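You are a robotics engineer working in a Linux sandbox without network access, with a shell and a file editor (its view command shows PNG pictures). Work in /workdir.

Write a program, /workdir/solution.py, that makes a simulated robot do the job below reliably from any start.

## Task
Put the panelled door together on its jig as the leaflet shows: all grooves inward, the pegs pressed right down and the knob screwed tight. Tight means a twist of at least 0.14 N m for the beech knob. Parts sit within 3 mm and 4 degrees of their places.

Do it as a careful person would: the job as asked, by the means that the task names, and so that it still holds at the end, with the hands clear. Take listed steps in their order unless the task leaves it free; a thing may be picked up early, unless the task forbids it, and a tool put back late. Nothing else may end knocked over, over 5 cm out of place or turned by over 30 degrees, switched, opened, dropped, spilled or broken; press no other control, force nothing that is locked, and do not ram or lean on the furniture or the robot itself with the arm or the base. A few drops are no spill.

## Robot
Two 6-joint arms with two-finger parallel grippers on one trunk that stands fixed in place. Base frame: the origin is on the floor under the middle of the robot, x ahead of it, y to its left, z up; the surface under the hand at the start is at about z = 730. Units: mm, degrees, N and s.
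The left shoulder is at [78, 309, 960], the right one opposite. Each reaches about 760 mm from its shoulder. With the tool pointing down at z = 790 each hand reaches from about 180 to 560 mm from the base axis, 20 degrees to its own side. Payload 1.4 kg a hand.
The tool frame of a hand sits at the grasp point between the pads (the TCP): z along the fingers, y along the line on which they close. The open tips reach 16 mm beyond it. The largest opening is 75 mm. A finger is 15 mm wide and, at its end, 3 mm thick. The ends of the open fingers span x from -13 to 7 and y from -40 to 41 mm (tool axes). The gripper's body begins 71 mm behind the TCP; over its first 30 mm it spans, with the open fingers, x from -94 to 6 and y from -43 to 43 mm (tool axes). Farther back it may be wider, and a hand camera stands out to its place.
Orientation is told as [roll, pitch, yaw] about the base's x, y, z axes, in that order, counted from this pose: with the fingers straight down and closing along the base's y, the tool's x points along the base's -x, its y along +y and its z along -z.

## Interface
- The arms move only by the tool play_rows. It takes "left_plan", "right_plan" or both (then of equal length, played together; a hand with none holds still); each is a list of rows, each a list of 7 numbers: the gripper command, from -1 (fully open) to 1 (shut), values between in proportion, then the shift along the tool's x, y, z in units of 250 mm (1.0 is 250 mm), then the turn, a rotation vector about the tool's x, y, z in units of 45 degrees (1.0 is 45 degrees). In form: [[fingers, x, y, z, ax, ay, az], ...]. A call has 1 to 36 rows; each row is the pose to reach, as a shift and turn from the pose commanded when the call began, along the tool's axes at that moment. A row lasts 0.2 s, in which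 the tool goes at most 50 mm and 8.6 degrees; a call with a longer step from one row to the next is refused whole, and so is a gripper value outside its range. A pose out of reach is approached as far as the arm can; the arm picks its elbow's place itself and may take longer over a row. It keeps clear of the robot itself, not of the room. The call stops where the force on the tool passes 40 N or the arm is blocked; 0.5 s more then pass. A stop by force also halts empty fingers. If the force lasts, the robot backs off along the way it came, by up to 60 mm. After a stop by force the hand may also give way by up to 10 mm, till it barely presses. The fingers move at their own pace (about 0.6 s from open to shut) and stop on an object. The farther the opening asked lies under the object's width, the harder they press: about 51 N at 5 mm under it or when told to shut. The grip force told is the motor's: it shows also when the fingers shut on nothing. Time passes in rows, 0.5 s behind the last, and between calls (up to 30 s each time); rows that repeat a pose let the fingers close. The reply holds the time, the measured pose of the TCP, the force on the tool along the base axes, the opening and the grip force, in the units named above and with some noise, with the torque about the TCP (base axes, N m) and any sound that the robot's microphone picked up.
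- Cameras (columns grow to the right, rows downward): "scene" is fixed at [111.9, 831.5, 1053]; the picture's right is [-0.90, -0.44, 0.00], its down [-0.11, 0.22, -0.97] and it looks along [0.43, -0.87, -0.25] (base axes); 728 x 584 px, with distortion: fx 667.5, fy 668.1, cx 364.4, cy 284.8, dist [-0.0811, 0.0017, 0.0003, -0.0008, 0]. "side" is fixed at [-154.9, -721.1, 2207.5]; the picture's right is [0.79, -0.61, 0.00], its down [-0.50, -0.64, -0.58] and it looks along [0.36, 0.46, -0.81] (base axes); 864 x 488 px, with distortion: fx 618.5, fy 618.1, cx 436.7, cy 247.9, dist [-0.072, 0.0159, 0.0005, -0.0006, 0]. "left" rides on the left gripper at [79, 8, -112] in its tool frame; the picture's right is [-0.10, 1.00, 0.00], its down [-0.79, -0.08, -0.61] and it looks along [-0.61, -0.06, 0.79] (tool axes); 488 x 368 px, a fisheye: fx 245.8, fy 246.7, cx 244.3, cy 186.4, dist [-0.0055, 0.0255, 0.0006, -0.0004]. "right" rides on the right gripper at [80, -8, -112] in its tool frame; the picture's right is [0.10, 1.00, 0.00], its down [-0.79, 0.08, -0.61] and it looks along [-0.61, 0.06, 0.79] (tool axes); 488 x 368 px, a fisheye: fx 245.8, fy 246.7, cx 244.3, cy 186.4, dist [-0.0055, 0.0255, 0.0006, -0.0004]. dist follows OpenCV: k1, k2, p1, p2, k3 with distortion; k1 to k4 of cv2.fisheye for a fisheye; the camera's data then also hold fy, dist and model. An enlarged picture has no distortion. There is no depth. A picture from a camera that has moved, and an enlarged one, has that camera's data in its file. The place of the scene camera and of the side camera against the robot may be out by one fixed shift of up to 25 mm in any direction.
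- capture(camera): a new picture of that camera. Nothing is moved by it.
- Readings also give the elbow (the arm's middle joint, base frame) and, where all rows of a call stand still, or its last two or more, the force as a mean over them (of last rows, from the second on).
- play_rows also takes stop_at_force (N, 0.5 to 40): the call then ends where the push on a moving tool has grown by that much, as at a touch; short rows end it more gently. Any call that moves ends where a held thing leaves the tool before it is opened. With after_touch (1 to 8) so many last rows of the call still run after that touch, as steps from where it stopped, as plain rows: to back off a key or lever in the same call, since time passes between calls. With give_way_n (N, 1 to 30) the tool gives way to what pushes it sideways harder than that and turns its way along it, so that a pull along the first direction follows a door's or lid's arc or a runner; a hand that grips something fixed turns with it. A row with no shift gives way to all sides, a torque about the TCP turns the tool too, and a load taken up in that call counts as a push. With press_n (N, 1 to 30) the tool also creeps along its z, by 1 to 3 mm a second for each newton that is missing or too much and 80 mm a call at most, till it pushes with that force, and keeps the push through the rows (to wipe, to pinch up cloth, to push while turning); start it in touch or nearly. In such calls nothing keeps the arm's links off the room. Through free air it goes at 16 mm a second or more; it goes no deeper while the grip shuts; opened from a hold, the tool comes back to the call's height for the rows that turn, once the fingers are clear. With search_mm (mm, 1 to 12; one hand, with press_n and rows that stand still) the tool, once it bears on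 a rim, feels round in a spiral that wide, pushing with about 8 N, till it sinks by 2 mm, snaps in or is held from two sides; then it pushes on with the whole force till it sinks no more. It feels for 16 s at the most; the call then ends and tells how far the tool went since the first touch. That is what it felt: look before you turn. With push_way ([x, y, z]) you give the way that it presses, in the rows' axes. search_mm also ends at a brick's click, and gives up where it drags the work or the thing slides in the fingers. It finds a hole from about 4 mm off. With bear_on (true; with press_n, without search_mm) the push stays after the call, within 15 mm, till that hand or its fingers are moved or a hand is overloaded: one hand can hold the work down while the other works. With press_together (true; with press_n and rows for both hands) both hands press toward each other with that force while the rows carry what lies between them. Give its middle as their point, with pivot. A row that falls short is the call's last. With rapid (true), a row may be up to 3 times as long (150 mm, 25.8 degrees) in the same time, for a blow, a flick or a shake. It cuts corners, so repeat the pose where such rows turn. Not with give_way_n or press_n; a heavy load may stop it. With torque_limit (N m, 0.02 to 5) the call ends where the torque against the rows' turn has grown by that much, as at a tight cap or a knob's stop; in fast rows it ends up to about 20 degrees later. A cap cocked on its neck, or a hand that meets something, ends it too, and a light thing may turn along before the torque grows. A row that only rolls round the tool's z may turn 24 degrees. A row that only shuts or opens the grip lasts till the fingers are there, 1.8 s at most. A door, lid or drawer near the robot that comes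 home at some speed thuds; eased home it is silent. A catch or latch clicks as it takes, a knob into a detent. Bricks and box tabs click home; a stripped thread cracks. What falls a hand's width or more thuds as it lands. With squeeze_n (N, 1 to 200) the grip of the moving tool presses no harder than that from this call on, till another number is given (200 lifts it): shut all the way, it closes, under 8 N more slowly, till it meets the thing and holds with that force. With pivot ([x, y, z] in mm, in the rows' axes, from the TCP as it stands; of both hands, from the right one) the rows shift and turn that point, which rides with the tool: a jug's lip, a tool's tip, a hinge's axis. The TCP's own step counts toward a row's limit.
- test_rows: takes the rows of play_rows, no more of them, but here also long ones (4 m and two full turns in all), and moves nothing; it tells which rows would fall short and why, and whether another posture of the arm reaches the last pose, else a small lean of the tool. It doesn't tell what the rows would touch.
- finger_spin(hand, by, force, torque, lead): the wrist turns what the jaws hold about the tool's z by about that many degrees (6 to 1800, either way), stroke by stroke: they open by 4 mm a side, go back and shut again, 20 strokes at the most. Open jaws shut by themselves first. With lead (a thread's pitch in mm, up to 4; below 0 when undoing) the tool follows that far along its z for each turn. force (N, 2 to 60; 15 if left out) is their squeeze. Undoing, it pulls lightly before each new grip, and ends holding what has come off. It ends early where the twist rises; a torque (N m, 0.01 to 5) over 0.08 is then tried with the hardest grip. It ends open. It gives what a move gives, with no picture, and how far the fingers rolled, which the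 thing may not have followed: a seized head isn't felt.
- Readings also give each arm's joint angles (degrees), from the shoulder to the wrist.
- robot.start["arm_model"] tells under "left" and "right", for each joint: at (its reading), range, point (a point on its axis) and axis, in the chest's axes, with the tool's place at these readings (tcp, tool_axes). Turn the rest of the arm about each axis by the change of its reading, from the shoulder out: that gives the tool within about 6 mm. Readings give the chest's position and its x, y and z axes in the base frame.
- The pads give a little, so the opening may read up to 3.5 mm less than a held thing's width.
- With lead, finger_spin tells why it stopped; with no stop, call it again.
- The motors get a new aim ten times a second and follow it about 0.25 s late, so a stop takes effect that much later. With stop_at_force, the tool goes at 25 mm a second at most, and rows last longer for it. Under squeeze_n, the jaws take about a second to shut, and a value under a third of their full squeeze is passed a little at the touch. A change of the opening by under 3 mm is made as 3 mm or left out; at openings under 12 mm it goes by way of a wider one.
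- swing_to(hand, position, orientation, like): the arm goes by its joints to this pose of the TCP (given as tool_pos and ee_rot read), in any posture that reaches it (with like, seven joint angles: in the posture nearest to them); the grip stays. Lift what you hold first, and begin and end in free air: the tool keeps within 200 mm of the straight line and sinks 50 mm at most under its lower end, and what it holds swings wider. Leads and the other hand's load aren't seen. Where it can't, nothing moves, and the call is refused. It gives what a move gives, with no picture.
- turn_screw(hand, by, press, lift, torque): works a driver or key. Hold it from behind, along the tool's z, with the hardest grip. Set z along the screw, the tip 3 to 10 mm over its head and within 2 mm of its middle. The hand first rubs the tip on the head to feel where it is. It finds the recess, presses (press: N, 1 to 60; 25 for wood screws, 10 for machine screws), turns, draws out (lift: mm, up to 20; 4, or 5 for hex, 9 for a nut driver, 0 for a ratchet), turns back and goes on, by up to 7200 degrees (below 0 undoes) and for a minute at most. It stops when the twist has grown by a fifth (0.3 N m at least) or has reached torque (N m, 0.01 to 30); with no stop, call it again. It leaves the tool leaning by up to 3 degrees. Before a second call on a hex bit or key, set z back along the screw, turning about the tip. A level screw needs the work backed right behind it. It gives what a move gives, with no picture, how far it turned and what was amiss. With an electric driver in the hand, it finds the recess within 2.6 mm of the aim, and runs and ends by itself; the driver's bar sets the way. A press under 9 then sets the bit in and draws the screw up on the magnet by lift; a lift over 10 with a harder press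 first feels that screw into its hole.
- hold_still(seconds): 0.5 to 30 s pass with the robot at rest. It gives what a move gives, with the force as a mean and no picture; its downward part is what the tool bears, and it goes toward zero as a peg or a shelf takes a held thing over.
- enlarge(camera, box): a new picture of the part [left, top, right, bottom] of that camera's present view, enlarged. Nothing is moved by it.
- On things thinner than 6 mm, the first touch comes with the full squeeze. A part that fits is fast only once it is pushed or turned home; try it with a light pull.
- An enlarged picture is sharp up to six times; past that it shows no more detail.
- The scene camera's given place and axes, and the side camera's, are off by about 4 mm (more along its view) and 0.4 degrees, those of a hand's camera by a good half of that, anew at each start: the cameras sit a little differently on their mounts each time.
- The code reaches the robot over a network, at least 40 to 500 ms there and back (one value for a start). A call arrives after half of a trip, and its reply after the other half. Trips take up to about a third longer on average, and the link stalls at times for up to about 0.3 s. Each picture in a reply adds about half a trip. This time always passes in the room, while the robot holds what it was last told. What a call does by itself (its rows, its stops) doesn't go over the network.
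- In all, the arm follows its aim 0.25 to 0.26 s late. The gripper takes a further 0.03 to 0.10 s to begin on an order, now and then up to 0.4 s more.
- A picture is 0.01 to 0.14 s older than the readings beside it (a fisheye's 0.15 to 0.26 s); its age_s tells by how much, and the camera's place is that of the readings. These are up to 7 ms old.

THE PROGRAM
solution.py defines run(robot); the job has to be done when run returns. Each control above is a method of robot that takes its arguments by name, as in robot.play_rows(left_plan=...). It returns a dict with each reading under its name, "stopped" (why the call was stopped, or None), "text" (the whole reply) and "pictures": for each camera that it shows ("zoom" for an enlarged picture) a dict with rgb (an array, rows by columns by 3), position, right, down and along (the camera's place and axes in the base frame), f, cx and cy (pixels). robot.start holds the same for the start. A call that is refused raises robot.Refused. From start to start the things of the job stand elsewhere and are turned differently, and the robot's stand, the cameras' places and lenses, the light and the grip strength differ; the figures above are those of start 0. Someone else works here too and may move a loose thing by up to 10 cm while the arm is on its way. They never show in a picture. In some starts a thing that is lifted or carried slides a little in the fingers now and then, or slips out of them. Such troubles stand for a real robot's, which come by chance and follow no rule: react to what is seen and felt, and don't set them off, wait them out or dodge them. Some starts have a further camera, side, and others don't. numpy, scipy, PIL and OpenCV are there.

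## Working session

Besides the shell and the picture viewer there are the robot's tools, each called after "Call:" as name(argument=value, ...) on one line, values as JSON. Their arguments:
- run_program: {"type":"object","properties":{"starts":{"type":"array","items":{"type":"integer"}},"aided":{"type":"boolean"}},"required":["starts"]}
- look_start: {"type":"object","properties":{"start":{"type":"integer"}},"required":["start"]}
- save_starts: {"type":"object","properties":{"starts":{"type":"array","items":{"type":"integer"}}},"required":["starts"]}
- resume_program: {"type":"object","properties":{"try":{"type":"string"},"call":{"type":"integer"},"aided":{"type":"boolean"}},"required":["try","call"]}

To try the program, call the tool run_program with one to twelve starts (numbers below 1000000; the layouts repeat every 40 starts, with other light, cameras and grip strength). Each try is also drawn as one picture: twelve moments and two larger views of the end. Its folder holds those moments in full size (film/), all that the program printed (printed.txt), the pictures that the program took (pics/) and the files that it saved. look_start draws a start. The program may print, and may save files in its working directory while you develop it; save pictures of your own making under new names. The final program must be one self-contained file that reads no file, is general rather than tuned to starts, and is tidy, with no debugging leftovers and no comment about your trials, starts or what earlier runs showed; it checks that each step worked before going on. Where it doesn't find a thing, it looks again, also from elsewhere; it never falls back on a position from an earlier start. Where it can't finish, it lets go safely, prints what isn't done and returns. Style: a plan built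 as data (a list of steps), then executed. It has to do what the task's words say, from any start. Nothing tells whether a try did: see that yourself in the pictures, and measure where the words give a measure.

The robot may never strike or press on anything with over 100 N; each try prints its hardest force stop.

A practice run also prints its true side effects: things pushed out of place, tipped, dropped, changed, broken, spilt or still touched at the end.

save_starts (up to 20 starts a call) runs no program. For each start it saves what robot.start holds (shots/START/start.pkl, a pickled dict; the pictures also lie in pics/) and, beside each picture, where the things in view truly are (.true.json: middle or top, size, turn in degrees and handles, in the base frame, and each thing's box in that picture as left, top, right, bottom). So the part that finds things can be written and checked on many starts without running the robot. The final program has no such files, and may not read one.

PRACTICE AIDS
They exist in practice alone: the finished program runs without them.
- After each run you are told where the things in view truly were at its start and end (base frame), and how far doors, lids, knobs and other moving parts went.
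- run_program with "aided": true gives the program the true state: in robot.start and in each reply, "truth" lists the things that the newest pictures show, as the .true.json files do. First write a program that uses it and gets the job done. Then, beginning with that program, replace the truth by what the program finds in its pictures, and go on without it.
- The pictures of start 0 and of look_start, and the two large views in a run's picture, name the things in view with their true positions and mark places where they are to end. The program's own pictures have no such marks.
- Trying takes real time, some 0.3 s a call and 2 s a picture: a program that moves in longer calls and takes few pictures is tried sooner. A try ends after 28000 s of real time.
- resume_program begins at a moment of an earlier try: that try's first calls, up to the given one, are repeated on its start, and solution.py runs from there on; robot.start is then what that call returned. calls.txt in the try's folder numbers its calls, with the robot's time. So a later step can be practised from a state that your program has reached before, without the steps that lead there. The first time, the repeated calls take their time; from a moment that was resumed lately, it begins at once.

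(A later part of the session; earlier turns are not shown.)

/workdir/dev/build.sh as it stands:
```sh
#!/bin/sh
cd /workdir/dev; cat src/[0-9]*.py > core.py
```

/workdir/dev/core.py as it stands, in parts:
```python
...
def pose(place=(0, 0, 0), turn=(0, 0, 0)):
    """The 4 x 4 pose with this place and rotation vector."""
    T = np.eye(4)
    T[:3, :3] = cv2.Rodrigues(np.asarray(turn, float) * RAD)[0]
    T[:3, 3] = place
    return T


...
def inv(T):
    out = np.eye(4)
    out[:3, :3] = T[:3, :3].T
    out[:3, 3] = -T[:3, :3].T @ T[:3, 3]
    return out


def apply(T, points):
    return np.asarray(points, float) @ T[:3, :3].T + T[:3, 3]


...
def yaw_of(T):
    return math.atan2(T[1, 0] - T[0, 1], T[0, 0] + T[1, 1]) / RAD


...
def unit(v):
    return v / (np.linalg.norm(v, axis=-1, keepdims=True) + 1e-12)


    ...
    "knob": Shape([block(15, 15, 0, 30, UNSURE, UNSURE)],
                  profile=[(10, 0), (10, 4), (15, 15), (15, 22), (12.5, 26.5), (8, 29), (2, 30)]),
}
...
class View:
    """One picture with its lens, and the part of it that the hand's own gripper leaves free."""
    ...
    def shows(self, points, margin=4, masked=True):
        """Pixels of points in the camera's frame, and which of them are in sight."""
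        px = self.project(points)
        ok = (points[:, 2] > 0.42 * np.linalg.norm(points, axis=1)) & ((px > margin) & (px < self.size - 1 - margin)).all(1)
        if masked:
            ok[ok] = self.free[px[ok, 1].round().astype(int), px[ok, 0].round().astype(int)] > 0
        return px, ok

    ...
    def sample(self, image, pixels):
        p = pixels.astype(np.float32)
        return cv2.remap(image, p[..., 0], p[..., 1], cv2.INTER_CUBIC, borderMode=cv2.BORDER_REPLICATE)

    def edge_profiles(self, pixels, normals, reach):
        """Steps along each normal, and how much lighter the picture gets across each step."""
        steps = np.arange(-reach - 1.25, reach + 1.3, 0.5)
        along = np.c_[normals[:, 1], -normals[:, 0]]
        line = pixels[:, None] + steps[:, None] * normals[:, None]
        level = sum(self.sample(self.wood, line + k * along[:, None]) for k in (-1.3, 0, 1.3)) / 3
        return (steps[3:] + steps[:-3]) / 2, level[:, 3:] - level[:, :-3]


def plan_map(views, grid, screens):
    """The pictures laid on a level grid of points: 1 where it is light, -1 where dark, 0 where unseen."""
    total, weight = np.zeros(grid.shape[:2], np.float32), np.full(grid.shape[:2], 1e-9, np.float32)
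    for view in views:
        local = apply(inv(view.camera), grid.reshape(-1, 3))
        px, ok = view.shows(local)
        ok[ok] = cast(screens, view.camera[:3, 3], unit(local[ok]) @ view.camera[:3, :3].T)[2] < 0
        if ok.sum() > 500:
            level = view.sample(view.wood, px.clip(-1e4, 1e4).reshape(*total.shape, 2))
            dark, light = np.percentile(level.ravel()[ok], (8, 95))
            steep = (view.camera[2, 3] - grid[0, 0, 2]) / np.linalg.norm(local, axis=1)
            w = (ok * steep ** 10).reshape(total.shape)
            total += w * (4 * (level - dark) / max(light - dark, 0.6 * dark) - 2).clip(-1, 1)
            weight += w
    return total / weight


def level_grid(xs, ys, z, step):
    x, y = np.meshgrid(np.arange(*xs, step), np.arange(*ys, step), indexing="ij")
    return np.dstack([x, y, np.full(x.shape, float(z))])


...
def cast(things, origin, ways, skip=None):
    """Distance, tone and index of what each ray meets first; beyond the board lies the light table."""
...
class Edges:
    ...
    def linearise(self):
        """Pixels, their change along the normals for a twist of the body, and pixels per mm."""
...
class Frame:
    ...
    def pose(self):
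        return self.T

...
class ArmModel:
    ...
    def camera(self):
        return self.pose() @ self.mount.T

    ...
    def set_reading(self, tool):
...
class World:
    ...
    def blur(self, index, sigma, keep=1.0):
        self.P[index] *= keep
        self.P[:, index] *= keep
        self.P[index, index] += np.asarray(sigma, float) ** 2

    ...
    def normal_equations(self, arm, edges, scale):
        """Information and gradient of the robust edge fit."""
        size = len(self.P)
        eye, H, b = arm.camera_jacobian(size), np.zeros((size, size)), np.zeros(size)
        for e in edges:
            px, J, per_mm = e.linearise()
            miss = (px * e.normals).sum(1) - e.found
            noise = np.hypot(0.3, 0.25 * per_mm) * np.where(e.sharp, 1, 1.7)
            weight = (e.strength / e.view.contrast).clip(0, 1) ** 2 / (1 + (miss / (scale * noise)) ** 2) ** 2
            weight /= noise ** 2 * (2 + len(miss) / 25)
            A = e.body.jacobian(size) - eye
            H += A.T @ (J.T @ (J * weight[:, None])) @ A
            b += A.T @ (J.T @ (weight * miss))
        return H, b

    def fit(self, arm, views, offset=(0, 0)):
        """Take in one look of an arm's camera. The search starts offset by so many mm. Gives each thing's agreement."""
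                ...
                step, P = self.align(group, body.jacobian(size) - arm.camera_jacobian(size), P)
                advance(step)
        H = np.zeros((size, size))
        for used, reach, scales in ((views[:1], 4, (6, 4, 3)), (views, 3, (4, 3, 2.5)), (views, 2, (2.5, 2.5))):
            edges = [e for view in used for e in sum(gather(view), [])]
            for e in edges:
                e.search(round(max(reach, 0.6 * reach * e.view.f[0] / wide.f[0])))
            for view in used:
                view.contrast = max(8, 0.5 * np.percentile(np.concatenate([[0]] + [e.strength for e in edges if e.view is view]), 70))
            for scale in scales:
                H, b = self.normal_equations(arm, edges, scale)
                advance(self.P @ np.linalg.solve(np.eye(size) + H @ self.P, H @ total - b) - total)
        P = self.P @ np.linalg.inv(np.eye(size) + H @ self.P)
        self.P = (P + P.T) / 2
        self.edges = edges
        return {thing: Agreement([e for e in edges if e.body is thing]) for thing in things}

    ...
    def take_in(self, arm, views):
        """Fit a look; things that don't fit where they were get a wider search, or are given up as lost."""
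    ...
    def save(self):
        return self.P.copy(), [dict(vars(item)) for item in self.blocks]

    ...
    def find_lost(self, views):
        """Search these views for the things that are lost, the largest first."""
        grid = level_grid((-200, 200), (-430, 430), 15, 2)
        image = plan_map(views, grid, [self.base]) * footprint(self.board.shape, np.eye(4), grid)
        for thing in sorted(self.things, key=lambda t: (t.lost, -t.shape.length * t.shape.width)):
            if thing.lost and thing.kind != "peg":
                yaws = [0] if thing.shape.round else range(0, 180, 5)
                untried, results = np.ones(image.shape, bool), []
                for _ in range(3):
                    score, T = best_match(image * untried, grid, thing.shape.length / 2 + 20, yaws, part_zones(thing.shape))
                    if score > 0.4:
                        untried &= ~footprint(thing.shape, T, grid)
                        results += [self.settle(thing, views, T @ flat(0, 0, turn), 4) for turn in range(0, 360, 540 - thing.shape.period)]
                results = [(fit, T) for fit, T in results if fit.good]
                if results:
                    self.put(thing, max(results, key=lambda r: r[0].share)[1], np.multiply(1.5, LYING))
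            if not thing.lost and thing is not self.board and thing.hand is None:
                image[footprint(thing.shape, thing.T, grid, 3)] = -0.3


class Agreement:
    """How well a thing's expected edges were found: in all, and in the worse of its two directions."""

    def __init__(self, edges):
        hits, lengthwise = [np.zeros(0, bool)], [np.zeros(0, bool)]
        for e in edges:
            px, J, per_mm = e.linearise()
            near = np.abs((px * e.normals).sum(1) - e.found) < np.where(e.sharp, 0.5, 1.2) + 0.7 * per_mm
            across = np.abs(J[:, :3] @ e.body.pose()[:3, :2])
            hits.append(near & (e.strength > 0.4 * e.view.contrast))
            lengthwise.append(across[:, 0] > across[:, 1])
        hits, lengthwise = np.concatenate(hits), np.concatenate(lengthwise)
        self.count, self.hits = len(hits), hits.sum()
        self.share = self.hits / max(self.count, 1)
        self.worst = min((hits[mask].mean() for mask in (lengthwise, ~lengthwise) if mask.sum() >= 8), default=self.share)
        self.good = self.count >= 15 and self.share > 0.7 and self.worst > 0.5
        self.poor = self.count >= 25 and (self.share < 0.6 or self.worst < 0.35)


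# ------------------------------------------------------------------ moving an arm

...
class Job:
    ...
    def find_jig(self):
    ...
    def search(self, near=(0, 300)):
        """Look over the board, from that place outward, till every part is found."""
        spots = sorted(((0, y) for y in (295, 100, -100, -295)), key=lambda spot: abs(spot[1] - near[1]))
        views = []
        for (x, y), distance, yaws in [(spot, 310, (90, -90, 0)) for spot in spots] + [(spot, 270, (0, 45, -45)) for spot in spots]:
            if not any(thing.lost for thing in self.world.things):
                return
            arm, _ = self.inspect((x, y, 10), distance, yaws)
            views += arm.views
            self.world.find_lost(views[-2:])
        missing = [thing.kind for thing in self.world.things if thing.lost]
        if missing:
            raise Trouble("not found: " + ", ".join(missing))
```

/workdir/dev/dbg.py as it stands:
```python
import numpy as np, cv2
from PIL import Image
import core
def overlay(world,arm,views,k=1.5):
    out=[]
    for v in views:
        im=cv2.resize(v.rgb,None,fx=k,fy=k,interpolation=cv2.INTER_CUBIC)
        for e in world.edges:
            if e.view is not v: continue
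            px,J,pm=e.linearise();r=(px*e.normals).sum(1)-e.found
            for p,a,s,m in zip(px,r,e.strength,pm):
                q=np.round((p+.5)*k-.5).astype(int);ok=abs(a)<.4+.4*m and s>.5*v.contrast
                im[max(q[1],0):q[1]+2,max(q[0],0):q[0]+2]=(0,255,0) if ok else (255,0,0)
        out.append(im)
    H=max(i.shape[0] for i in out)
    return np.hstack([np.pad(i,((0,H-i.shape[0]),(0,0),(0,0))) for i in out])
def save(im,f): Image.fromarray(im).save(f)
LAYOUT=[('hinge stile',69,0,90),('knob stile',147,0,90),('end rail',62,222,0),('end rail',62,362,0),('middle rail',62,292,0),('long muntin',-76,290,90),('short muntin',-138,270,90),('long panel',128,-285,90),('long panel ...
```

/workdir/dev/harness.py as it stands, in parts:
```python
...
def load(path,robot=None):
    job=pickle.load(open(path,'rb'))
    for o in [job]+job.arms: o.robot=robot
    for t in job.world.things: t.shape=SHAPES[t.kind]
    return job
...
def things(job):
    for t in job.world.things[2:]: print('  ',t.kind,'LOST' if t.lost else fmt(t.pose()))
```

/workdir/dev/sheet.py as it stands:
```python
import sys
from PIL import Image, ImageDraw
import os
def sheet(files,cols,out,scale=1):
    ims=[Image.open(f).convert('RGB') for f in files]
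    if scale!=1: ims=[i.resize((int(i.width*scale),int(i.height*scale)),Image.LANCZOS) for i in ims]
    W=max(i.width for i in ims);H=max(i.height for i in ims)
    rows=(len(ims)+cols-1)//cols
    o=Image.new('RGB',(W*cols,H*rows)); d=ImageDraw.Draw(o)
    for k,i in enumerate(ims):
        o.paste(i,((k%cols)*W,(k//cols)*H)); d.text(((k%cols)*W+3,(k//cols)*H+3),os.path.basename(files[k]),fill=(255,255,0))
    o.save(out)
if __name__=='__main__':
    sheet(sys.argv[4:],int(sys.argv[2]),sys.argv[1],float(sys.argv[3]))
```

View /tmp/o.png

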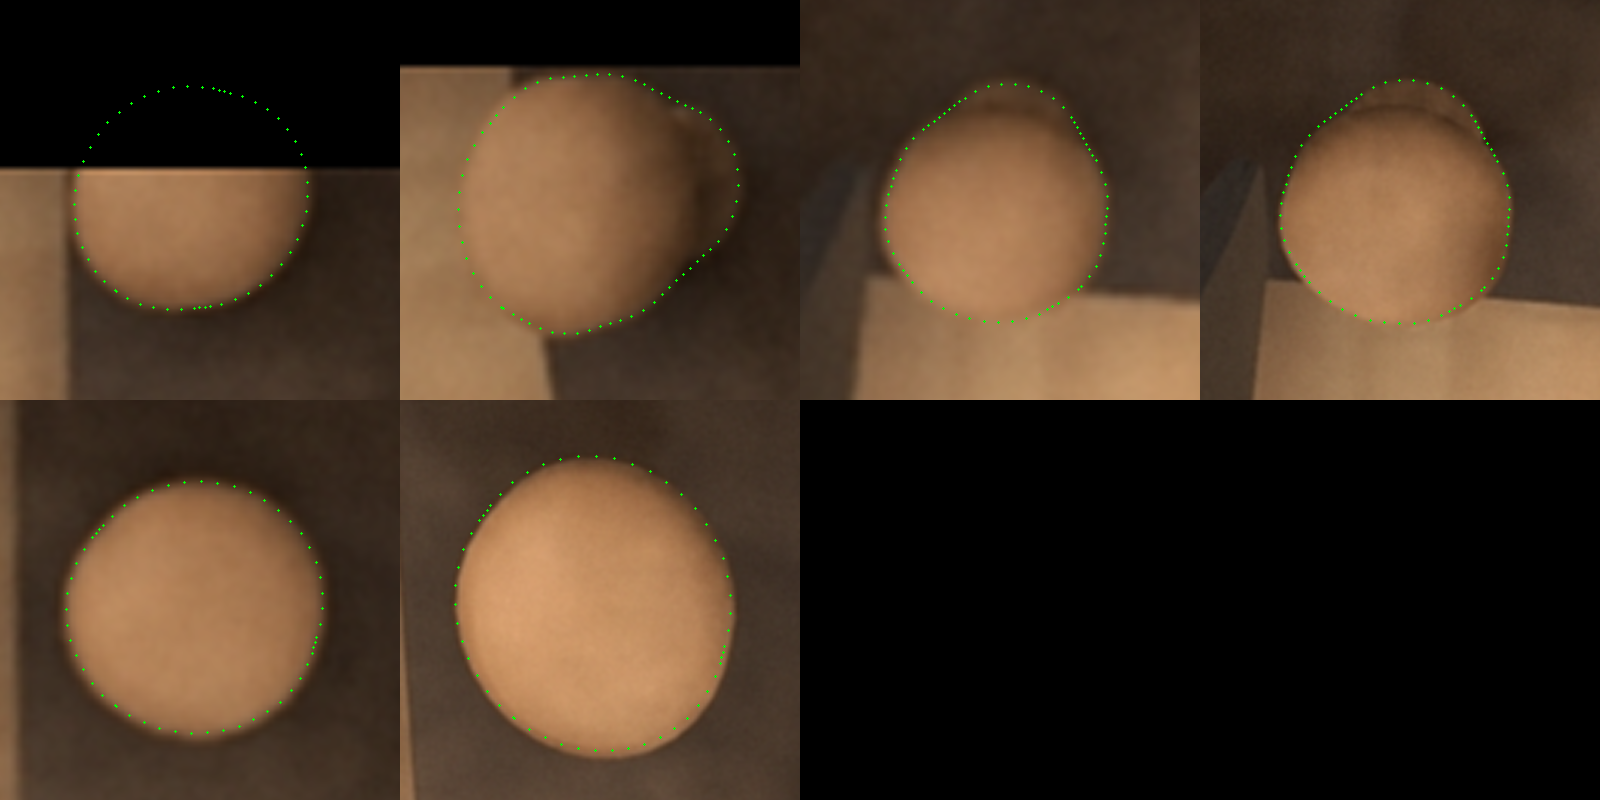

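View /tmp/o2.png

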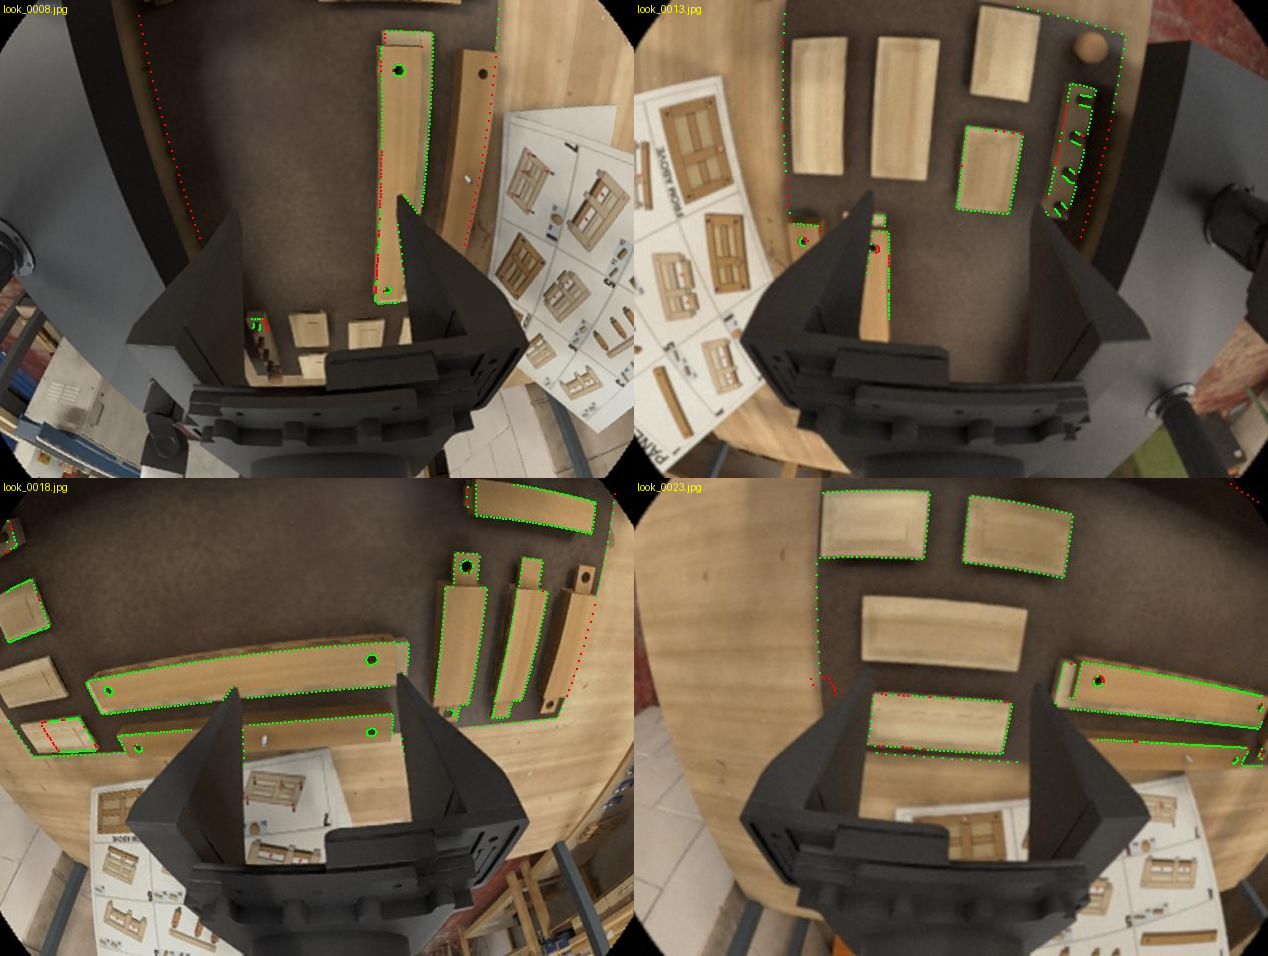

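```bash
cd /workdir/dev; cat > ed.py <<'E'
def sub(f,*pairs):
    p='/workdir/dev/src/'+f;import glob;p=glob.glob(p+'*')[0];s=open(p).read()
    for a,b in zip(pairs[::2],pairs[1::2]):
        assert s.count(a)==1,(s.count(a),a)
        s=s.replace(a,b)
    open(p,'w').write(s)
def between(f,a,b,new):
    import glob;p=glob.glob('/workdir/dev/src/'+f+'*')[0];s=open(p).read();assert s.count(a)==1,(s.count(a),a);i=s.index(a);j=s.index(b,i+len(a)) if b else len(s);open(p,'w').write(s[:i]+new+s[j:])
E
python3 - <<'E'
from ed import *
between('3','def plan_map(','def level_grid','''def plan_map(views, grid, screens, local_contrast=False):
    """The pictures laid on a level grid of points: 1 where it is light, -1 where dark, 0 where unseen.

    With local_contrast, light means lighter than the ground nearby, which holds in a shadow too.
    """
    total, weight = np.zeros(grid.shape[:2], np.float32), np.full(grid.shape[:2], 1e-9, np.float32)
    for view in views:
        local = apply(inv(view.camera), grid.reshape(-1, 3))
        px, ok = view.shows(local)
        steep = (view.camera[2, 3] - grid[0, 0, 2]) / np.linalg.norm(local, axis=1)
        ok &= steep > 0.7 * local_contrast
        ok[ok] = cast(screens, view.camera[:3, 3], unit(local[ok]) @ view.camera[:3, :3].T)[2] < 0
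        if ok.sum() > 500:
            seen = ok.reshape(total.shape)
            level = np.maximum(view.sample(view.wood, px.clip(-1e4, 1e4).reshape(*total.shape, 2)), 0) + 5
            if local_contrast:
                ground = cv2.morphologyEx(np.where(seen, cv2.blur(level, (7, 7)), np.float32(999)), cv2.MORPH_OPEN, np.ones((35, 35)))
                signed = (np.log(level / ground) - 0.5) / 0.25
            else:
                dark, light = np.percentile(level[seen], (8, 95))
                signed = 4 * (level - dark) / max(light - dark, 0.6 * dark) - 2
            w = seen * steep.reshape(total.shape) ** 10
            total += w * signed.clip(-1, 1)
            weight += w
    return total / weight


''')
sub('3',"return (steps[3:] + steps[:-3]) / 2, level[:, 3:] - level[:, :-3]","return (steps[3:] + steps[:-3]) / 2, (level[:, 3:] - level[:, :-3]) * 100 / (level.mean(1, keepdims=True).clip(0) + 15)",
"and how much lighter the picture gets across each step","and by how many percent the picture gets lighter across each step")
sub('2',"profile=[(10, 0), (10, 4), (15, 15), (15, 22), (12.5, 26.5), (8, 29), (2, 30)]","profile=[(12.5, 13), (14.9, 17), (14.9, 22), (12.5, 26.5), (8, 29), (2, 30)]")
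sub('4',"np.where(e.sharp, 1, 1.7)","np.where(e.sharp, 1, 2.5)","plan_map(views, grid, [self.base]) *","plan_map(views, grid, [self.base], True) *",
"max(8, 0.5 * np.percentile","max(6, 0.5 * np.percentile","if score > 0.4:","if score > (0.35 if thing.shape.round else 0.55):",
"if fit.good]\n","if fit.good and fit.sides > 2 + (thing.shape.length < 300)]\n")
between('4','class Agreement:',None,'''class Agreement:
    """How well a thing's expected edges were found: in all, and on the worst of the sides in sight."""

    def __init__(self, edges):
        hits, side = [np.zeros(0, bool)], [np.zeros(0, int)]
        for e in edges:
            px, J, per_mm = e.linearise()
            near = np.abs((px * e.normals).sum(1) - e.found) < np.where(e.sharp, 0.5, 2.0) + 0.7 * per_mm
            x, y = (J[:, :3] @ e.body.pose()[:3, :2]).T
            hits.append(near & (e.strength > 0.35 * e.view.contrast))
            side.append(np.where(np.abs(x) > np.abs(y), x > 0, 2 + (y > 0)))
        hits, side = np.concatenate(hits), np.concatenate(side)
        shares = [hits[side == k].mean() for k in range(4) if (side == k).sum() >= 5]
        self.count, self.hits, self.sides = len(hits), hits.sum(), len(shares)
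        self.share = self.hits / max(self.count, 1)
        self.worst = min(shares, default=self.share)
        self.good = self.count >= 15 and self.share > 0.7 and self.worst > 0.35
        self.poor = self.count >= 25 and (self.share < 0.6 or self.worst < 0.2)

''')
sub('6',"(295, 100, -100, -295)","(305, 100, -100, -305)","(spot, 310,","(spot, 325,")
E
./build.sh
```

```text
(no output)
```

Call:
run_program(starts=[5,2,34])

```text
start 5: the program crashed; ended at 104 s after 22 calls; force stops 0; side effects: none; picture: runs/012_start5/film.png
truly, at the start (base frame, mm): knob stile middle [482.0, -45.0, 766.0], turned -90.0 degrees; end rail middle [397.0, 177.0, 760.0], turned -90.0 degrees; end rail middle [397.0, 317.0, 760.0], turned -90.0 degrees; middle rail middle [397.0, 247.0, 760.0], turned -90.0 degrees; long muntin middle [259.0, 245.0, 760.0], turned -90.0 degrees; short muntin middle [197.0, 225.0, 760.0], turned -90.0 degrees; long panel middle [463.0, -330.0, 759.0], turned -90.0 degrees; short panel middle [287.0, -277.0, 759.0], turned -90.0 degrees; long panel middle [376.0, -330.0, 759.0], turned -90.0 degrees; short panel middle [287.0, -394.0, 759.0], turned -90.0 degrees; walnut peg middle [207.0, -250.0, 769.0], turned -90.0 degrees; walnut peg middle [207.0, -288.0, 769.0], turned -90.0 degrees; walnut peg middle [207.0, -326.0, 769.0], turned -90.0 degrees; walnut peg middle [207.0, -364.0, 769.0], turned -90.0 degrees; beech knob middle [207.0, -417.0, 765.0], turned -90.0 degrees; door jig board middle [335.0, -45.0, 747.0], turned -90.0 degrees
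truly, at the end (base frame, mm): knob stile middle [482.0, -45.0, 766.0], turned -90.0 degrees; end rail middle [397.0, 177.0, 760.0], turned -90.0 degrees; end rail middle [397.0, 317.0, 760.0], turned -90.0 degrees; middle rail middle [397.0, 247.0, 760.0], turned -90.0 degrees; long muntin middle [259.0, 245.0, 760.0], turned -90.0 degrees; short muntin middle [197.0, 225.0, 760.0], turned -90.0 degrees; long panel middle [463.0, -330.0, 759.0], turned -90.0 degrees; short panel middle [287.0, -277.0, 759.0], turned -90.0 degrees; long panel middle [376.0, -330.0, 759.0], turned -90.0 degrees; short panel middle [287.0, -394.0, 759.0], turned -90.0 degrees; walnut peg middle [207.0, -250.0, 769.0], turned -90.0 degrees; walnut peg middle [207.0, -288.0, 769.0], turned -90.0 degrees; walnut peg middle [207.0, -326.0, 769.0], turned -90.0 degrees; walnut peg middle [207.0, -364.0, 769.0], turned -90.0 degrees; beech knob middle [207.0, -417.0, 765.0], turned -90.0 degrees; hinge stile middle [404.0, -45.0, 760.0], turned -90.0 degrees
[0 0s] jig (345.26 -47.89 751.72 | 0.00 0.00 0.07)
[5 13s]   look l tool (9.05 305.08 215.17 | -0.31 -0.24 89.66) corr [-1.21 -0.13  2.77]  
[8 36s]   look r tool (-8.73 49.17 205.61 | 10.57 0.12 89.47) corr [ 0.03 -3.33 -5.65]  
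[10 46s]   look r tool (-10.49 -95.77 211.95 | 0.43 0.24 89.95) corr [-1.07  0.81 -0.18] hs:114/0.84/0.2 
[12 56s]   look r tool (-8.66 -266.53 211.74 | -9.30 -0.06 89.78) corr [0.23 1.24 0.14] hs:44/0.80/0.8 
[15 72s]   look l tool (13.03 299.26 164.13 | -0.76 -0.90 0.28) corr [-2.3   1.66  0.28]  
[17 80s]   look l tool (13.65 94.10 161.18 | -0.37 -0.08 -0.04) corr [-0.11 -0.08 -0.56]  
[20 96s]   look r tool (38.87 -95.85 161.10 | -0.44 9.20 -0.18) corr [ 1.78 -0.93  1.76]  
[22 104s]   look r tool (40.97 -289.71 152.80 | 0.59 10.17 0.19) corr [ 2.61  2.32 -0.38]  
Traceback (most recent call last):
  File "solution.py", line 6, in run
    job.find_jig();say('jig',fmt(inv(job.world.base.T)));job.search();things(job);snap(job,'survey')
                                                         ~~~~~~~~~~^^
  File "/workdir/dev/core.py", line 1144, in search
    raise Trouble("not found: " + ", ".join(missing))
core.Trouble: not found: knob stile, end rail

start 2: the program crashed; ended at 106 s after 23 calls; force stops 0; side effects: none; picture: runs/012_start2/film.png
truly, at the start (base frame, mm): knob stile middle [632.0, 105.0, 766.0], turned -90.0 degrees; end rail middle [547.0, 327.0, 760.0], turned -90.0 degrees; end rail middle [547.0, 467.0, 760.0], turned -90.0 degrees; middle rail middle [547.0, 397.0, 760.0], turned -90.0 degrees; long muntin middle [409.0, 395.0, 760.0], turned -90.0 degrees; short muntin middle [347.0, 375.0, 760.0], turned -90.0 degrees; long panel middle [613.0, -180.0, 759.0], turned -90.0 degrees; short panel middle [437.0, -127.0, 759.0], turned -90.0 degrees; long panel middle [526.0, -180.0, 759.0], turned -90.0 degrees; short panel middle [437.0, -244.0, 759.0], turned -90.0 degrees; walnut peg middle [357.0,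 -100.0, 769.0], turned -90.0 degrees; walnut peg middle [357.0, -138.0, 769.0], turned -90.0 degrees; walnut peg middle [357.0, -176.0, 769.0], turned -90.0 degrees; walnut peg middle [357.0, -214.0, 769.0], turned -90.0 degrees; beech knob middle [357.0, -267.0, 765.0], turned -90.0 degrees; door jig board middle [485.0, 105.0, 747.0], turned -90.0 degrees
truly, at the end (base frame, mm): knob stile middle [632.0, 105.0, 766.0], turned -90.0 degrees; end rail middle [547.0, 327.0, 760.0], turned -90.0 degrees; end rail middle [547.0, 467.0, 760.0], turned -90.0 degrees; middle rail middle [547.0, 397.0, 760.0], turned -90.0 degrees; long muntin middle [409.0, 395.0, 760.0], turned -90.0 degrees; short muntin middle [347.0, 375.0, 760.0], turned -90.0 degrees; long panel middle [613.0, -180.0, 759.0], turned -90.0 degrees; short panel middle [437.0, -127.0, 759.0], turned -90.0 degrees; long panel middle [526.0, -180.0, 759.0], turned -90.0 degrees; short panel middle [437.0, -244.0, 759.0], turned -90.0 degrees; walnut peg middle [357.0, -100.0, 769.0], turned -90.0 degrees; walnut peg middle [357.0, -138.0, 769.0], turned -90.0 degrees; walnut peg middle [357.0, -176.0, 769.0], turned -90.0 degrees; walnut peg middle [357.0, -214.0, 769.0], turned -90.0 degrees; beech knob middle [357.0, -267.0, 765.0], turned -90.0 degrees; hinge stile middle [554.0, 105.0, 760.0], turned -90.0 degrees
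[0 0s] jig (486.07 100.72 747.71 | -0.00 -0.01 -0.54)
[5 12s]   look l tool (-2.07 258.90 212.71 | 9.08 -0.91 -90.14) corr [ 8.61 -8.66  0.21]  
[8 32s]   look l tool (10.61 107.37 212.56 | 0.26 0.16 90.20) corr [ 1.16  2.42 -0.86] hs:58/0.69/0.7 
[10 42s]   look l tool (12.68 -57.24 209.51 | -9.96 -0.67 89.81) corr [ 1.57  1.85 -1.82] hs:114/0.82/0.1 
[13 59s]   look r tool (-11.08 -311.36 218.15 | -0.40 0.22 89.13) corr [-0.42 -8.42  5.61] hs:55/0.93/0.2 
[16 75s]   look l tool (-18.07 299.14 159.84 | 0.13 -11.75 0.32) corr [-0.73  2.46 -0.2 ]  
[18 83s]   look l tool (20.65 107.22 162.15 | -0.43 -0.47 44.86) corr [0.77 0.83 0.64] hs:110/0.95/0.4 
[20 90s]   look l tool (9.78 -46.59 142.96 | -16.60 -2.96 46.54) corr [-0.35  1.24 -2.32] lp:93/0.82/0.5 
[23 105s]   look r tool (6.42 -285.79 158.11 | 0.07 -0.38 44.55) corr [-0.01  1.27 -1.57]  
Traceback (most recent call last):
  File "solution.py", line 6, in run
    job.find_jig();say('jig',fmt(inv(job.world.base.T)));job.search();things(job);snap(job,'survey')
                                                         ~~~~~~~~~~^^
  File "/workdir/dev/core.py", line 1144, in search
    raise Trouble("not found: " + ", ".join(missing))
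core.Trouble: not found: knob stile, short muntin

start 34: the program crashed; ended at 101 s after 22 calls; force stops 0; side effects: none; picture: runs/012_start34/film.png
truly, at the start (base frame, mm): knob stile middle [482.0, 5.0, 766.0], turned -90.0 degrees; end rail middle [397.0, 227.0, 760.0], turned -90.0 degrees; end rail middle [397.0, 367.0, 760.0], turned -90.0 degrees; middle rail middle [397.0, 297.0, 760.0], turned -90.0 degrees; long muntin middle [259.0, 295.0, 760.0], turned -90.0 degrees; short muntin middle [197.0, 275.0, 760.0], turned -90.0 degrees; long panel middle [463.0, -280.0, 759.0], turned -90.0 degrees; short panel middle [287.0, -227.0, 759.0], turned -90.0 degrees; long panel middle [376.0, -280.0, 759.0], turned -90.0 degrees; short panel middle [287.0, -344.0, 759.0], turned -90.0 degrees; walnut peg middle [207.0, -200.0, 769.0], turned -90.0 degrees; walnut peg middle [207.0, -238.0, 769.0], turned -90.0 degrees; walnut peg middle [207.0, -276.0, 769.0], turned -90.0 degrees; walnut peg middle [207.0, -314.0, 769.0], turned -90.0 degrees; beech knob middle [207.0, -367.0, 765.0], turned -90.0 degrees; door jig board middle [335.0, 5.0, 747.0], turned -90.0 degrees
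truly, at the end (base frame, mm): knob stile middle [482.0, 5.0, 766.0], turned -90.0 degrees; end rail middle [397.0, 227.0, 760.0], turned -90.0 degrees; end rail middle [397.0, 367.0, 760.0], turned -90.0 degrees; middle rail middle [397.0, 297.0, 760.0], turned -90.0 degrees; long muntin middle [259.0, 295.0, 760.0], turned -90.0 degrees; short muntin middle [197.0, 275.0, 760.0], turned -90.0 degrees; long panel middle [463.0, -280.0, 759.0], turned -90.0 degrees; short panel middle [287.0, -227.0, 759.0], turned -90.0 degrees; long panel middle [376.0, -280.0, 759.0], turned -90.0 degrees; short panel middle [287.0, -344.0, 759.0], turned -90.0 degrees; walnut peg middle [207.0, -200.0, 769.0], turned -90.0 degrees; walnut peg middle [207.0, -238.0, 769.0], turned -90.0 degrees; walnut peg middle [207.0, -276.0, 769.0], turned -90.0 degrees; walnut peg middle [207.0, -314.0, 769.0], turned -90.0 degrees; beech knob middle [207.0, -367.0, 765.0], turned -90.0 degrees; hinge stile middle [404.0, 5.0, 760.0], turned -90.0 degrees
[0 0s] jig (336.88 2.36 749.55 | 0.00 -0.00 -1.11)
[5 13s]   look l tool (16.99 301.30 215.24 | -0.40 0.02 89.80) corr [ 9.03 -2.86  2.48]  
[7 27s]   look l tool (7.74 138.97 209.70 | -8.95 0.71 89.88) corr [-0.44  0.96 -0.61] hs:58/0.79/0.8 er:96/0.92/0.4 
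[10 45s]   look r tool (-6.91 -103.71 211.09 | -0.30 0.63 89.51) corr [ 1.33 -3.43 -1.6 ]  
[12 56s]   look r tool (-4.06 -300.04 211.63 | 0.00 0.40 90.21) corr [2.39 1.6  0.88]  
[15 71s]   look l tool (15.84 298.37 164.55 | -0.82 -0.82 0.20) corr [1.16 0.92 0.39] hs:113/0.96/0.6 
[17 79s]   look l tool (40.62 94.75 157.17 | 0.37 8.98 -0.15) corr [ 1.   -0.73 -1.01] lp:92/0.92/0.5 
[20 94s]   look r tool (44.87 -96.93 154.88 | -0.45 9.24 0.23) corr [ 2.91 -0.58 -0.3 ]  
[22 101s]   look r tool (15.77 -293.13 156.06 | 0.85 0.80 0.28) corr [ 1.66  1.63 -0.4 ]  
Traceback (most recent call last):
  File "solution.py", line 6, in run
    job.find_jig();say('jig',fmt(inv(job.world.base.T)));job.search();things(job);snap(job,'survey')
                                                         ~~~~~~~~~~^^
  File "/workdir/dev/core.py", line 1144, in search
    raise Trouble("not found: " + ", ".join(missing))
core.Trouble: not found: knob stile
```

```bash
cd /workdir; df -h /workdir | tail -1; cat runs/012_start5/pics/005_left.json; cat >> dev/dbg.py <<'E'
import json,glob,os
def pic(f):
    p=json.load(open(f[:-4]+'.json'));p['rgb']=np.array(Image.open(f).convert('RGB'));return p
def looks(run):
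    out=[]
    for f in sorted(glob.glob(f'/workdir/runs/{run}/pics/*.png'),key=lambda f:int(os.path.basename(f).split('_')[0])):
        n,c=os.path.basename(f)[:-4].split('_')[:2]
        if int(n)==0: continue
        if c=='zoom': out[-1][2].append(f)
        else: out.append((int(n),c,[f]))
    return out
E
cat > /tmp/t8.py <<'E'
import sys;sys.path.insert(0,'/workdir/dev')
from core import *
import pickle,dbg,core
np.set_printoptions(precision=1,suppress=True,linewidth=170)
run=sys.argv[1];s=int(run.split('start')[1])
class R: start=pickle.load(open(f'shots/{s}/start.pkl','rb'))
job=Job(R);job.find_jig();W=job.world;views=[];ims=[]
st=W.settle
def settle(thing,v,T,sg):
    f,T2=st(thing,v,T,sg)
    if thing.lost and len(sys.argv)>2: print('     try',thing.kind,T[:2,3],round(yaw_of(T)),'->',T2[:2,3],f.count,round(f.share,2),round(f.worst,2),f.sides)
    return f,T2
W.settle=settle
for n,c,fs in dbg.looks(run):
    a=job.arms[c=='right'];v=View(dbg.pic(fs[0]));a.set_reading(v.given@inv(a.given_mount));W.take_in(a,[v]);views.append(v);W.find_lost(views[-2:])
    print(n,c,'lost:',[t.kind for t in W.things if t.lost]);ims.append((plan_map(views[-2:],level_grid((-200,200),(-430,430),15,2),[W.base],True)*127+128).astype(np.uint8)[::-1,::-1])
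    if not any(t.lost for t in W.things): break
print(' '.join(f'{t.kind}{t.T[:2,3]}{yaw_of(t.T):.0f}' for t in W.things[2:14]))
ims=(ims+[ims[0]*0]*8)[:8];dbg.save(np.vstack([np.hstack(ims[:4]),np.hstack(ims[4:])]),f'/tmp/m_{s}.png')
E
export OMP_NUM_THREADS=1; python3 /tmp/t8.py 012_start2 v | grep -v 'panel \|knob \[' |head -50; python3 /tmp/t8.py 012_start5 v | grep  'stile \[\|end rail \[' | head -30; python3 dev/sheet.py /tmp/o.png 1 1 /tmp/m_2.png /tmp/m_5.png
```

```text
/dev/vda        252G  2.0G   80G   3% /
     try end rail [ 62. 292.] 0 -> [ 62.  290.3] 136 0.54 0.25 4
     try end rail [ 62. 292.] 180 -> [ 62.3 294.1] 136 0.59 0.37 4
     try end rail [ 62. 362.] 0 -> [ 61.6 362.3] 136 1.0 1.0 4
     try end rail [ 62. 362.] 180 -> [ 61.7 362.9] 136 0.68 0.51 4
     try end rail [ 62. 222.] 0 -> [ 61.8 222.1] 131 0.97 0.94 4
     try end rail [ 62. 222.] 180 -> [ 62.1 224.5] 131 0.65 0.33 4
     try end rail [ 62. 292.] 0 -> [ 61.8 290.4] 136 0.54 0.26 4
     try end rail [ 62. 292.] 180 -> [ 61.9 294.4] 136 0.54 0.25 4
     try end rail [ 62. 222.] 0 -> [ 61.9 222. ] 131 0.96 0.9 4
     try end rail [ 62. 222.] 180 -> [ 62.1 224.5] 131 0.66 0.35 4
     try end rail [-80. 288.] 90 -> [-82.1 290.2] 133 0.23 0.0 4
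     try end rail [-80. 288.] -90 -> [-82.3 290. ] 136 0.27 0.0 4
     try middle rail [ 62. 292.] 0 -> [ 62.2 292.3] 102 1.0 1.0 4
     try middle rail [-78. 288.] 90 -> [-79.8 290.1] 102 0.31 0.0 4
     try long muntin [-78. 288.] 90 -> [-76.7 290.3] 106 0.97 0.67 4
7 left lost: ['knob stile', 'short muntin', 'long panel', 'long panel', 'short panel', 'short panel', 'knob']
11 left lost: ['knob stile', 'short muntin', 'long panel', 'long panel', 'short panel', 'short panel', 'knob']
14 left lost: ['knob stile', 'short muntin', 'long panel', 'long panel', 'short panel', 'short panel', 'knob']
19 right lost: ['knob stile', 'short muntin']
23 left lost: ['knob stile', 'short muntin']
26 left lost: ['knob stile', 'short muntin']
29 left lost: ['knob stile', 'short muntin']
34 right lost: ['knob stile', 'short muntin']
hinge stile[68.4 -0. ]90 knob stile[0. 0.]0 middle rail[ 61.7 292.3]-0 end rail[ 61.9 362.4]-0 end rail[ 61.7 222.1]-0 long muntin[-76.3 290.6]90 short muntin[0. 0.]0 long panel[  41.2 -284.9]90 long panel[ 128. -285.]90 short panel[ -47.7 -348.8]90 short panel[ -47.8 -231.8]90 knob[-128.1 -371.9]0
     try end rail [ 62. 292.] 0 -> [ 62.5 290.4] 136 0.54 0.26 4
     try end rail [ 62. 292.] 180 -> [ 62.6 295.1] 136 0.53 0.26 4
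     try end rail [ 62. 224.] 0 -> [ 63.2 223. ] 134 1.0 1.0 4
     try end rail [ 62. 224.] 180 -> [ 63.  223.5] 136 0.64 0.57 4
     try end rail [-74. 300.] 90 -> [-70.5 300.2] 131 0.29 0.0 4
     try end rail [-74. 300.] -90 -> [-70.4 300.1] 131 0.27 0.0 4
     try end rail [ 62. 292.] 0 -> [ 63.  290.5] 136 0.54 0.25 4
     try end rail [ 62. 292.] 180 -> [ 62.7 295. ] 136 0.53 0.25 4
     try end rail [-74. 300.] 90 -> [-70.5 299.9] 131 0.28 0.0 4
     try end rail [-74. 300.] -90 -> [-70.4 300.2] 131 0.27 0.0 4cat: runs/012_start5/pics/005_left.json: No such file or directory
```

View /tmp/o.png

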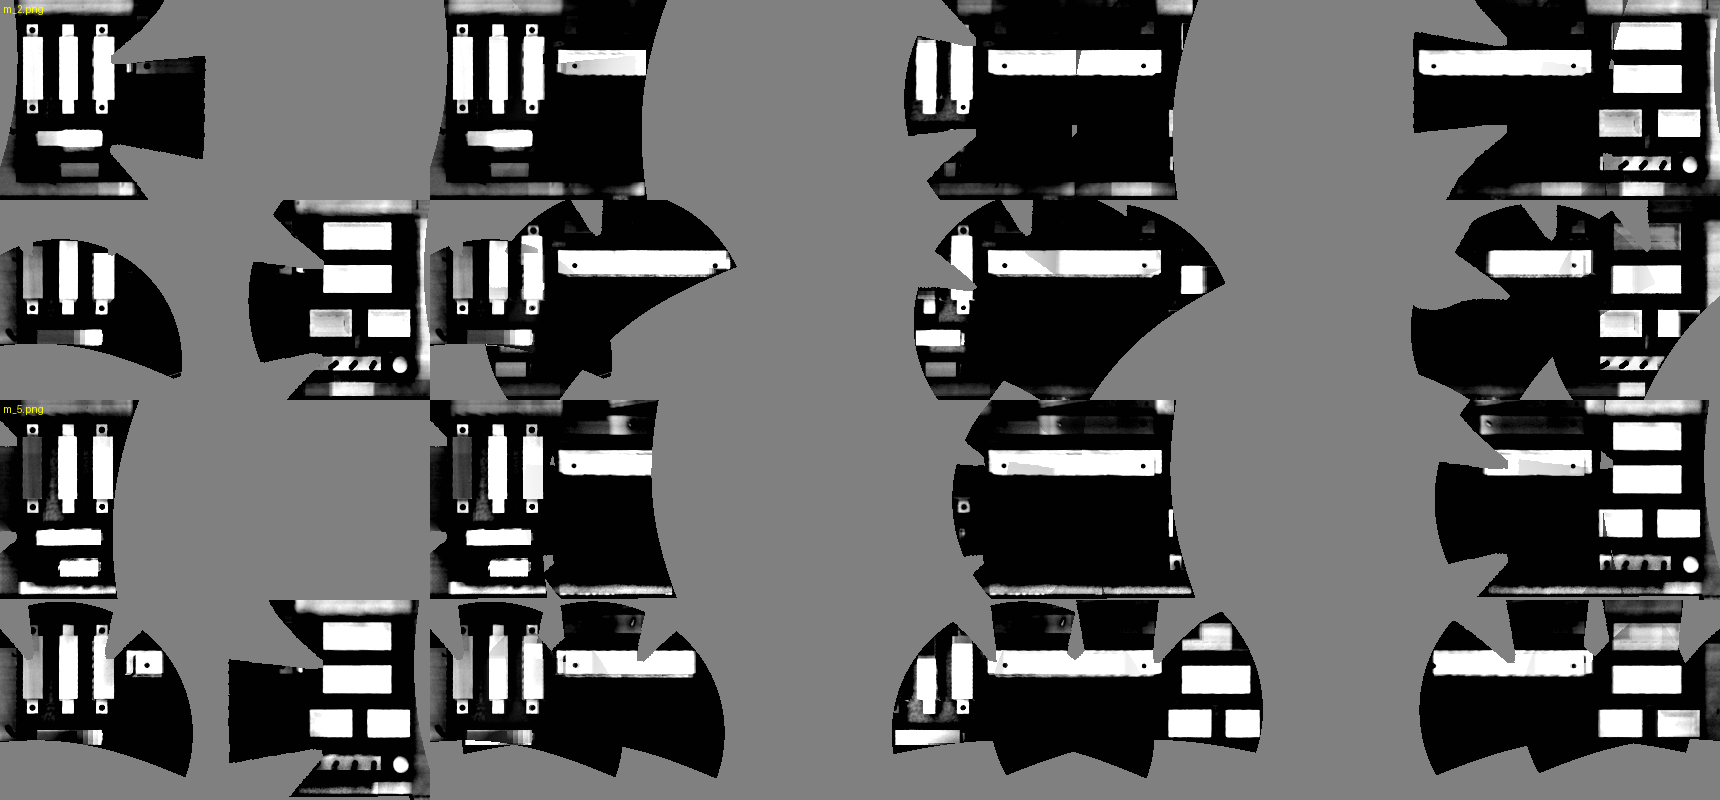

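```bash
cd /workdir/dev; python3 - <<'E'
from ed import *
sub('3',"ground = cv2.morphologyEx(np.where(seen, cv2.blur(level, (7, 7)), np.float32(999)), cv2.MORPH_OPEN, np.ones((35, 35)))","ground = cv2.erode(np.where(seen, cv2.blur(level, (5, 5)), np.float32(999)), np.ones((41, 41)))","- 0.5) / 0.25","- 0.55) / 0.25")
E
./build.sh; cd ..; export OMP_NUM_THREADS=1; for r in 012_start2 012_start5 012_start34 011_start8; do python3 /tmp/t8.py $r | tail -2; done; head -12 runs/012_start5/calls.txt | cut -c1-150; ls runs/012_start5/pics | head -20 | tr '\n' ' '
```

```text
14 left lost: ['long muntin', 'short muntin', 'long panel', 'long panel', 'short panel', 'short panel', 'knob']
19 right lost: ['long muntin', 'short muntin']
33 right lost: ['knob']
hinge stile[68.5 -0.1]90 knob stile[146.5  -0.2]90 middle rail[ 62.3 292.3]-0 end rail[ 62.1 222.2]-0 end rail[ 62.  362.4]0 long muntin[-75.8 290.4]90 short muntin[-135.5  270.8]90 long panel[  40.9 -285.5]90 long panel[ 127.7 -285.5]90 short panel[ -48.2 -349.2]90 short panel[ -48.1 -232.4]90 knob[0. 0.]0
18 right lost: []
hinge stile[68.5 -0.1]90 knob stile[146.8   0.2]90 middle rail[ 62.5 292.4]-0 end rail[ 62.  222.5]0 end rail[ 62.6 361.8]-0 long muntin[-74.7 291.1]90 short muntin[-137.8  270.4]90 long panel[ 127.9 -285.6]90 long panel[  41.6 -285.6]90 short panel[ -47.8 -232.3]90 short panel[ -48.  -349.5]90 knob[-128.7 -372.1]-1
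7 left lost: ['knob stile', 'long muntin', 'short muntin', 'long panel', 'long panel', 'short panel', 'short panel', 'knob']
1 2.8 s swing_to
2 6.2 s play_rows
3 7.1 s swing_to
4 12.7 s play_rows
5 12.8 s capture
6 29.4 s play_rows
7 36.1 s play_rows
8 36.2 s capture
9 45.7 s play_rows
10 45.8 s capture
11 55.7 s play_rows
12 55.8 s capture
000_left.json 000_left.png 000_right.json 000_right.png 000_scene.json 000_scene.png 000_side.json 000_side.png 007_left.json 007_left.png 012_right.json 012_right.png 015_right.json 015_right.png 018_right.json 018_right.png 022_left.json 022_left.png 025_left.json 025_left.png Traceback (most recent call last):
  File "/tmp/t8.py", line 15, in <module>
    a=job.arms[c=='right'];v=View(dbg.pic(fs[0]));a.set_reading(v.given@inv(a.given_mount));W.take_in(a,[v]);views.append(v);W.find_lost(views[-2:])
                                                                                            ~~~~~~~~~^^^^^^^
  File "/workdir/dev/core.py", line 777, in take_in
    fits = self.fit(arm, views)
  File "/workdir/dev/core.py", line 744, in fit
    step, P = self.align(group, body.jacobian(size) - arm.camera_jacobian(size), P)
              ~~~~~~~~~~^^^^^^^^^^^^^^^^^^^^^^^^^^^^^^^^^^^^^^^^^^^^^^^^^^^^^^^^^^^
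  File "/workdir/dev/core.py", line 683, in align
    root = np.linalg.cholesky(spread)
    r = gufunc(a, signature=signature)
    raise LinAlgError("Matrix is not positive definite")
numpy.linalg.LinAlgError: Matrix is not positive definite
Traceback (most recent call last):
  File "/tmp/t8.py", line 15, in <module>
    a=job.arms[c=='right'];v=View(dbg.pic(fs[0]));a.set_reading(v.given@inv(a.given_mount));W.take_in(a,[v]);views.append(v);W.find_lost(views[-2:])
                                                                                            ~~~~~~~~~^^^^^^^
  File "/workdir/dev/core.py", line 777, in take_in
    fits = self.fit(arm, views)
  File "/workdir/dev/core.py", line 744, in fit
    step, P = self.align(group, body.jacobian(size) - arm.camera_jacobian(size), P)
              ~~~~~~~~~~^^^^^^^^^^^^^^^^^^^^^^^^^^^^^^^^^^^^^^^^^^^^^^^^^^^^^^^^^^^
  File "/workdir/dev/core.py", line 683, in align
    root = np.linalg.cholesky(spread)
numpy.linalg.LinAlgError: Matrix is not positive definite
```

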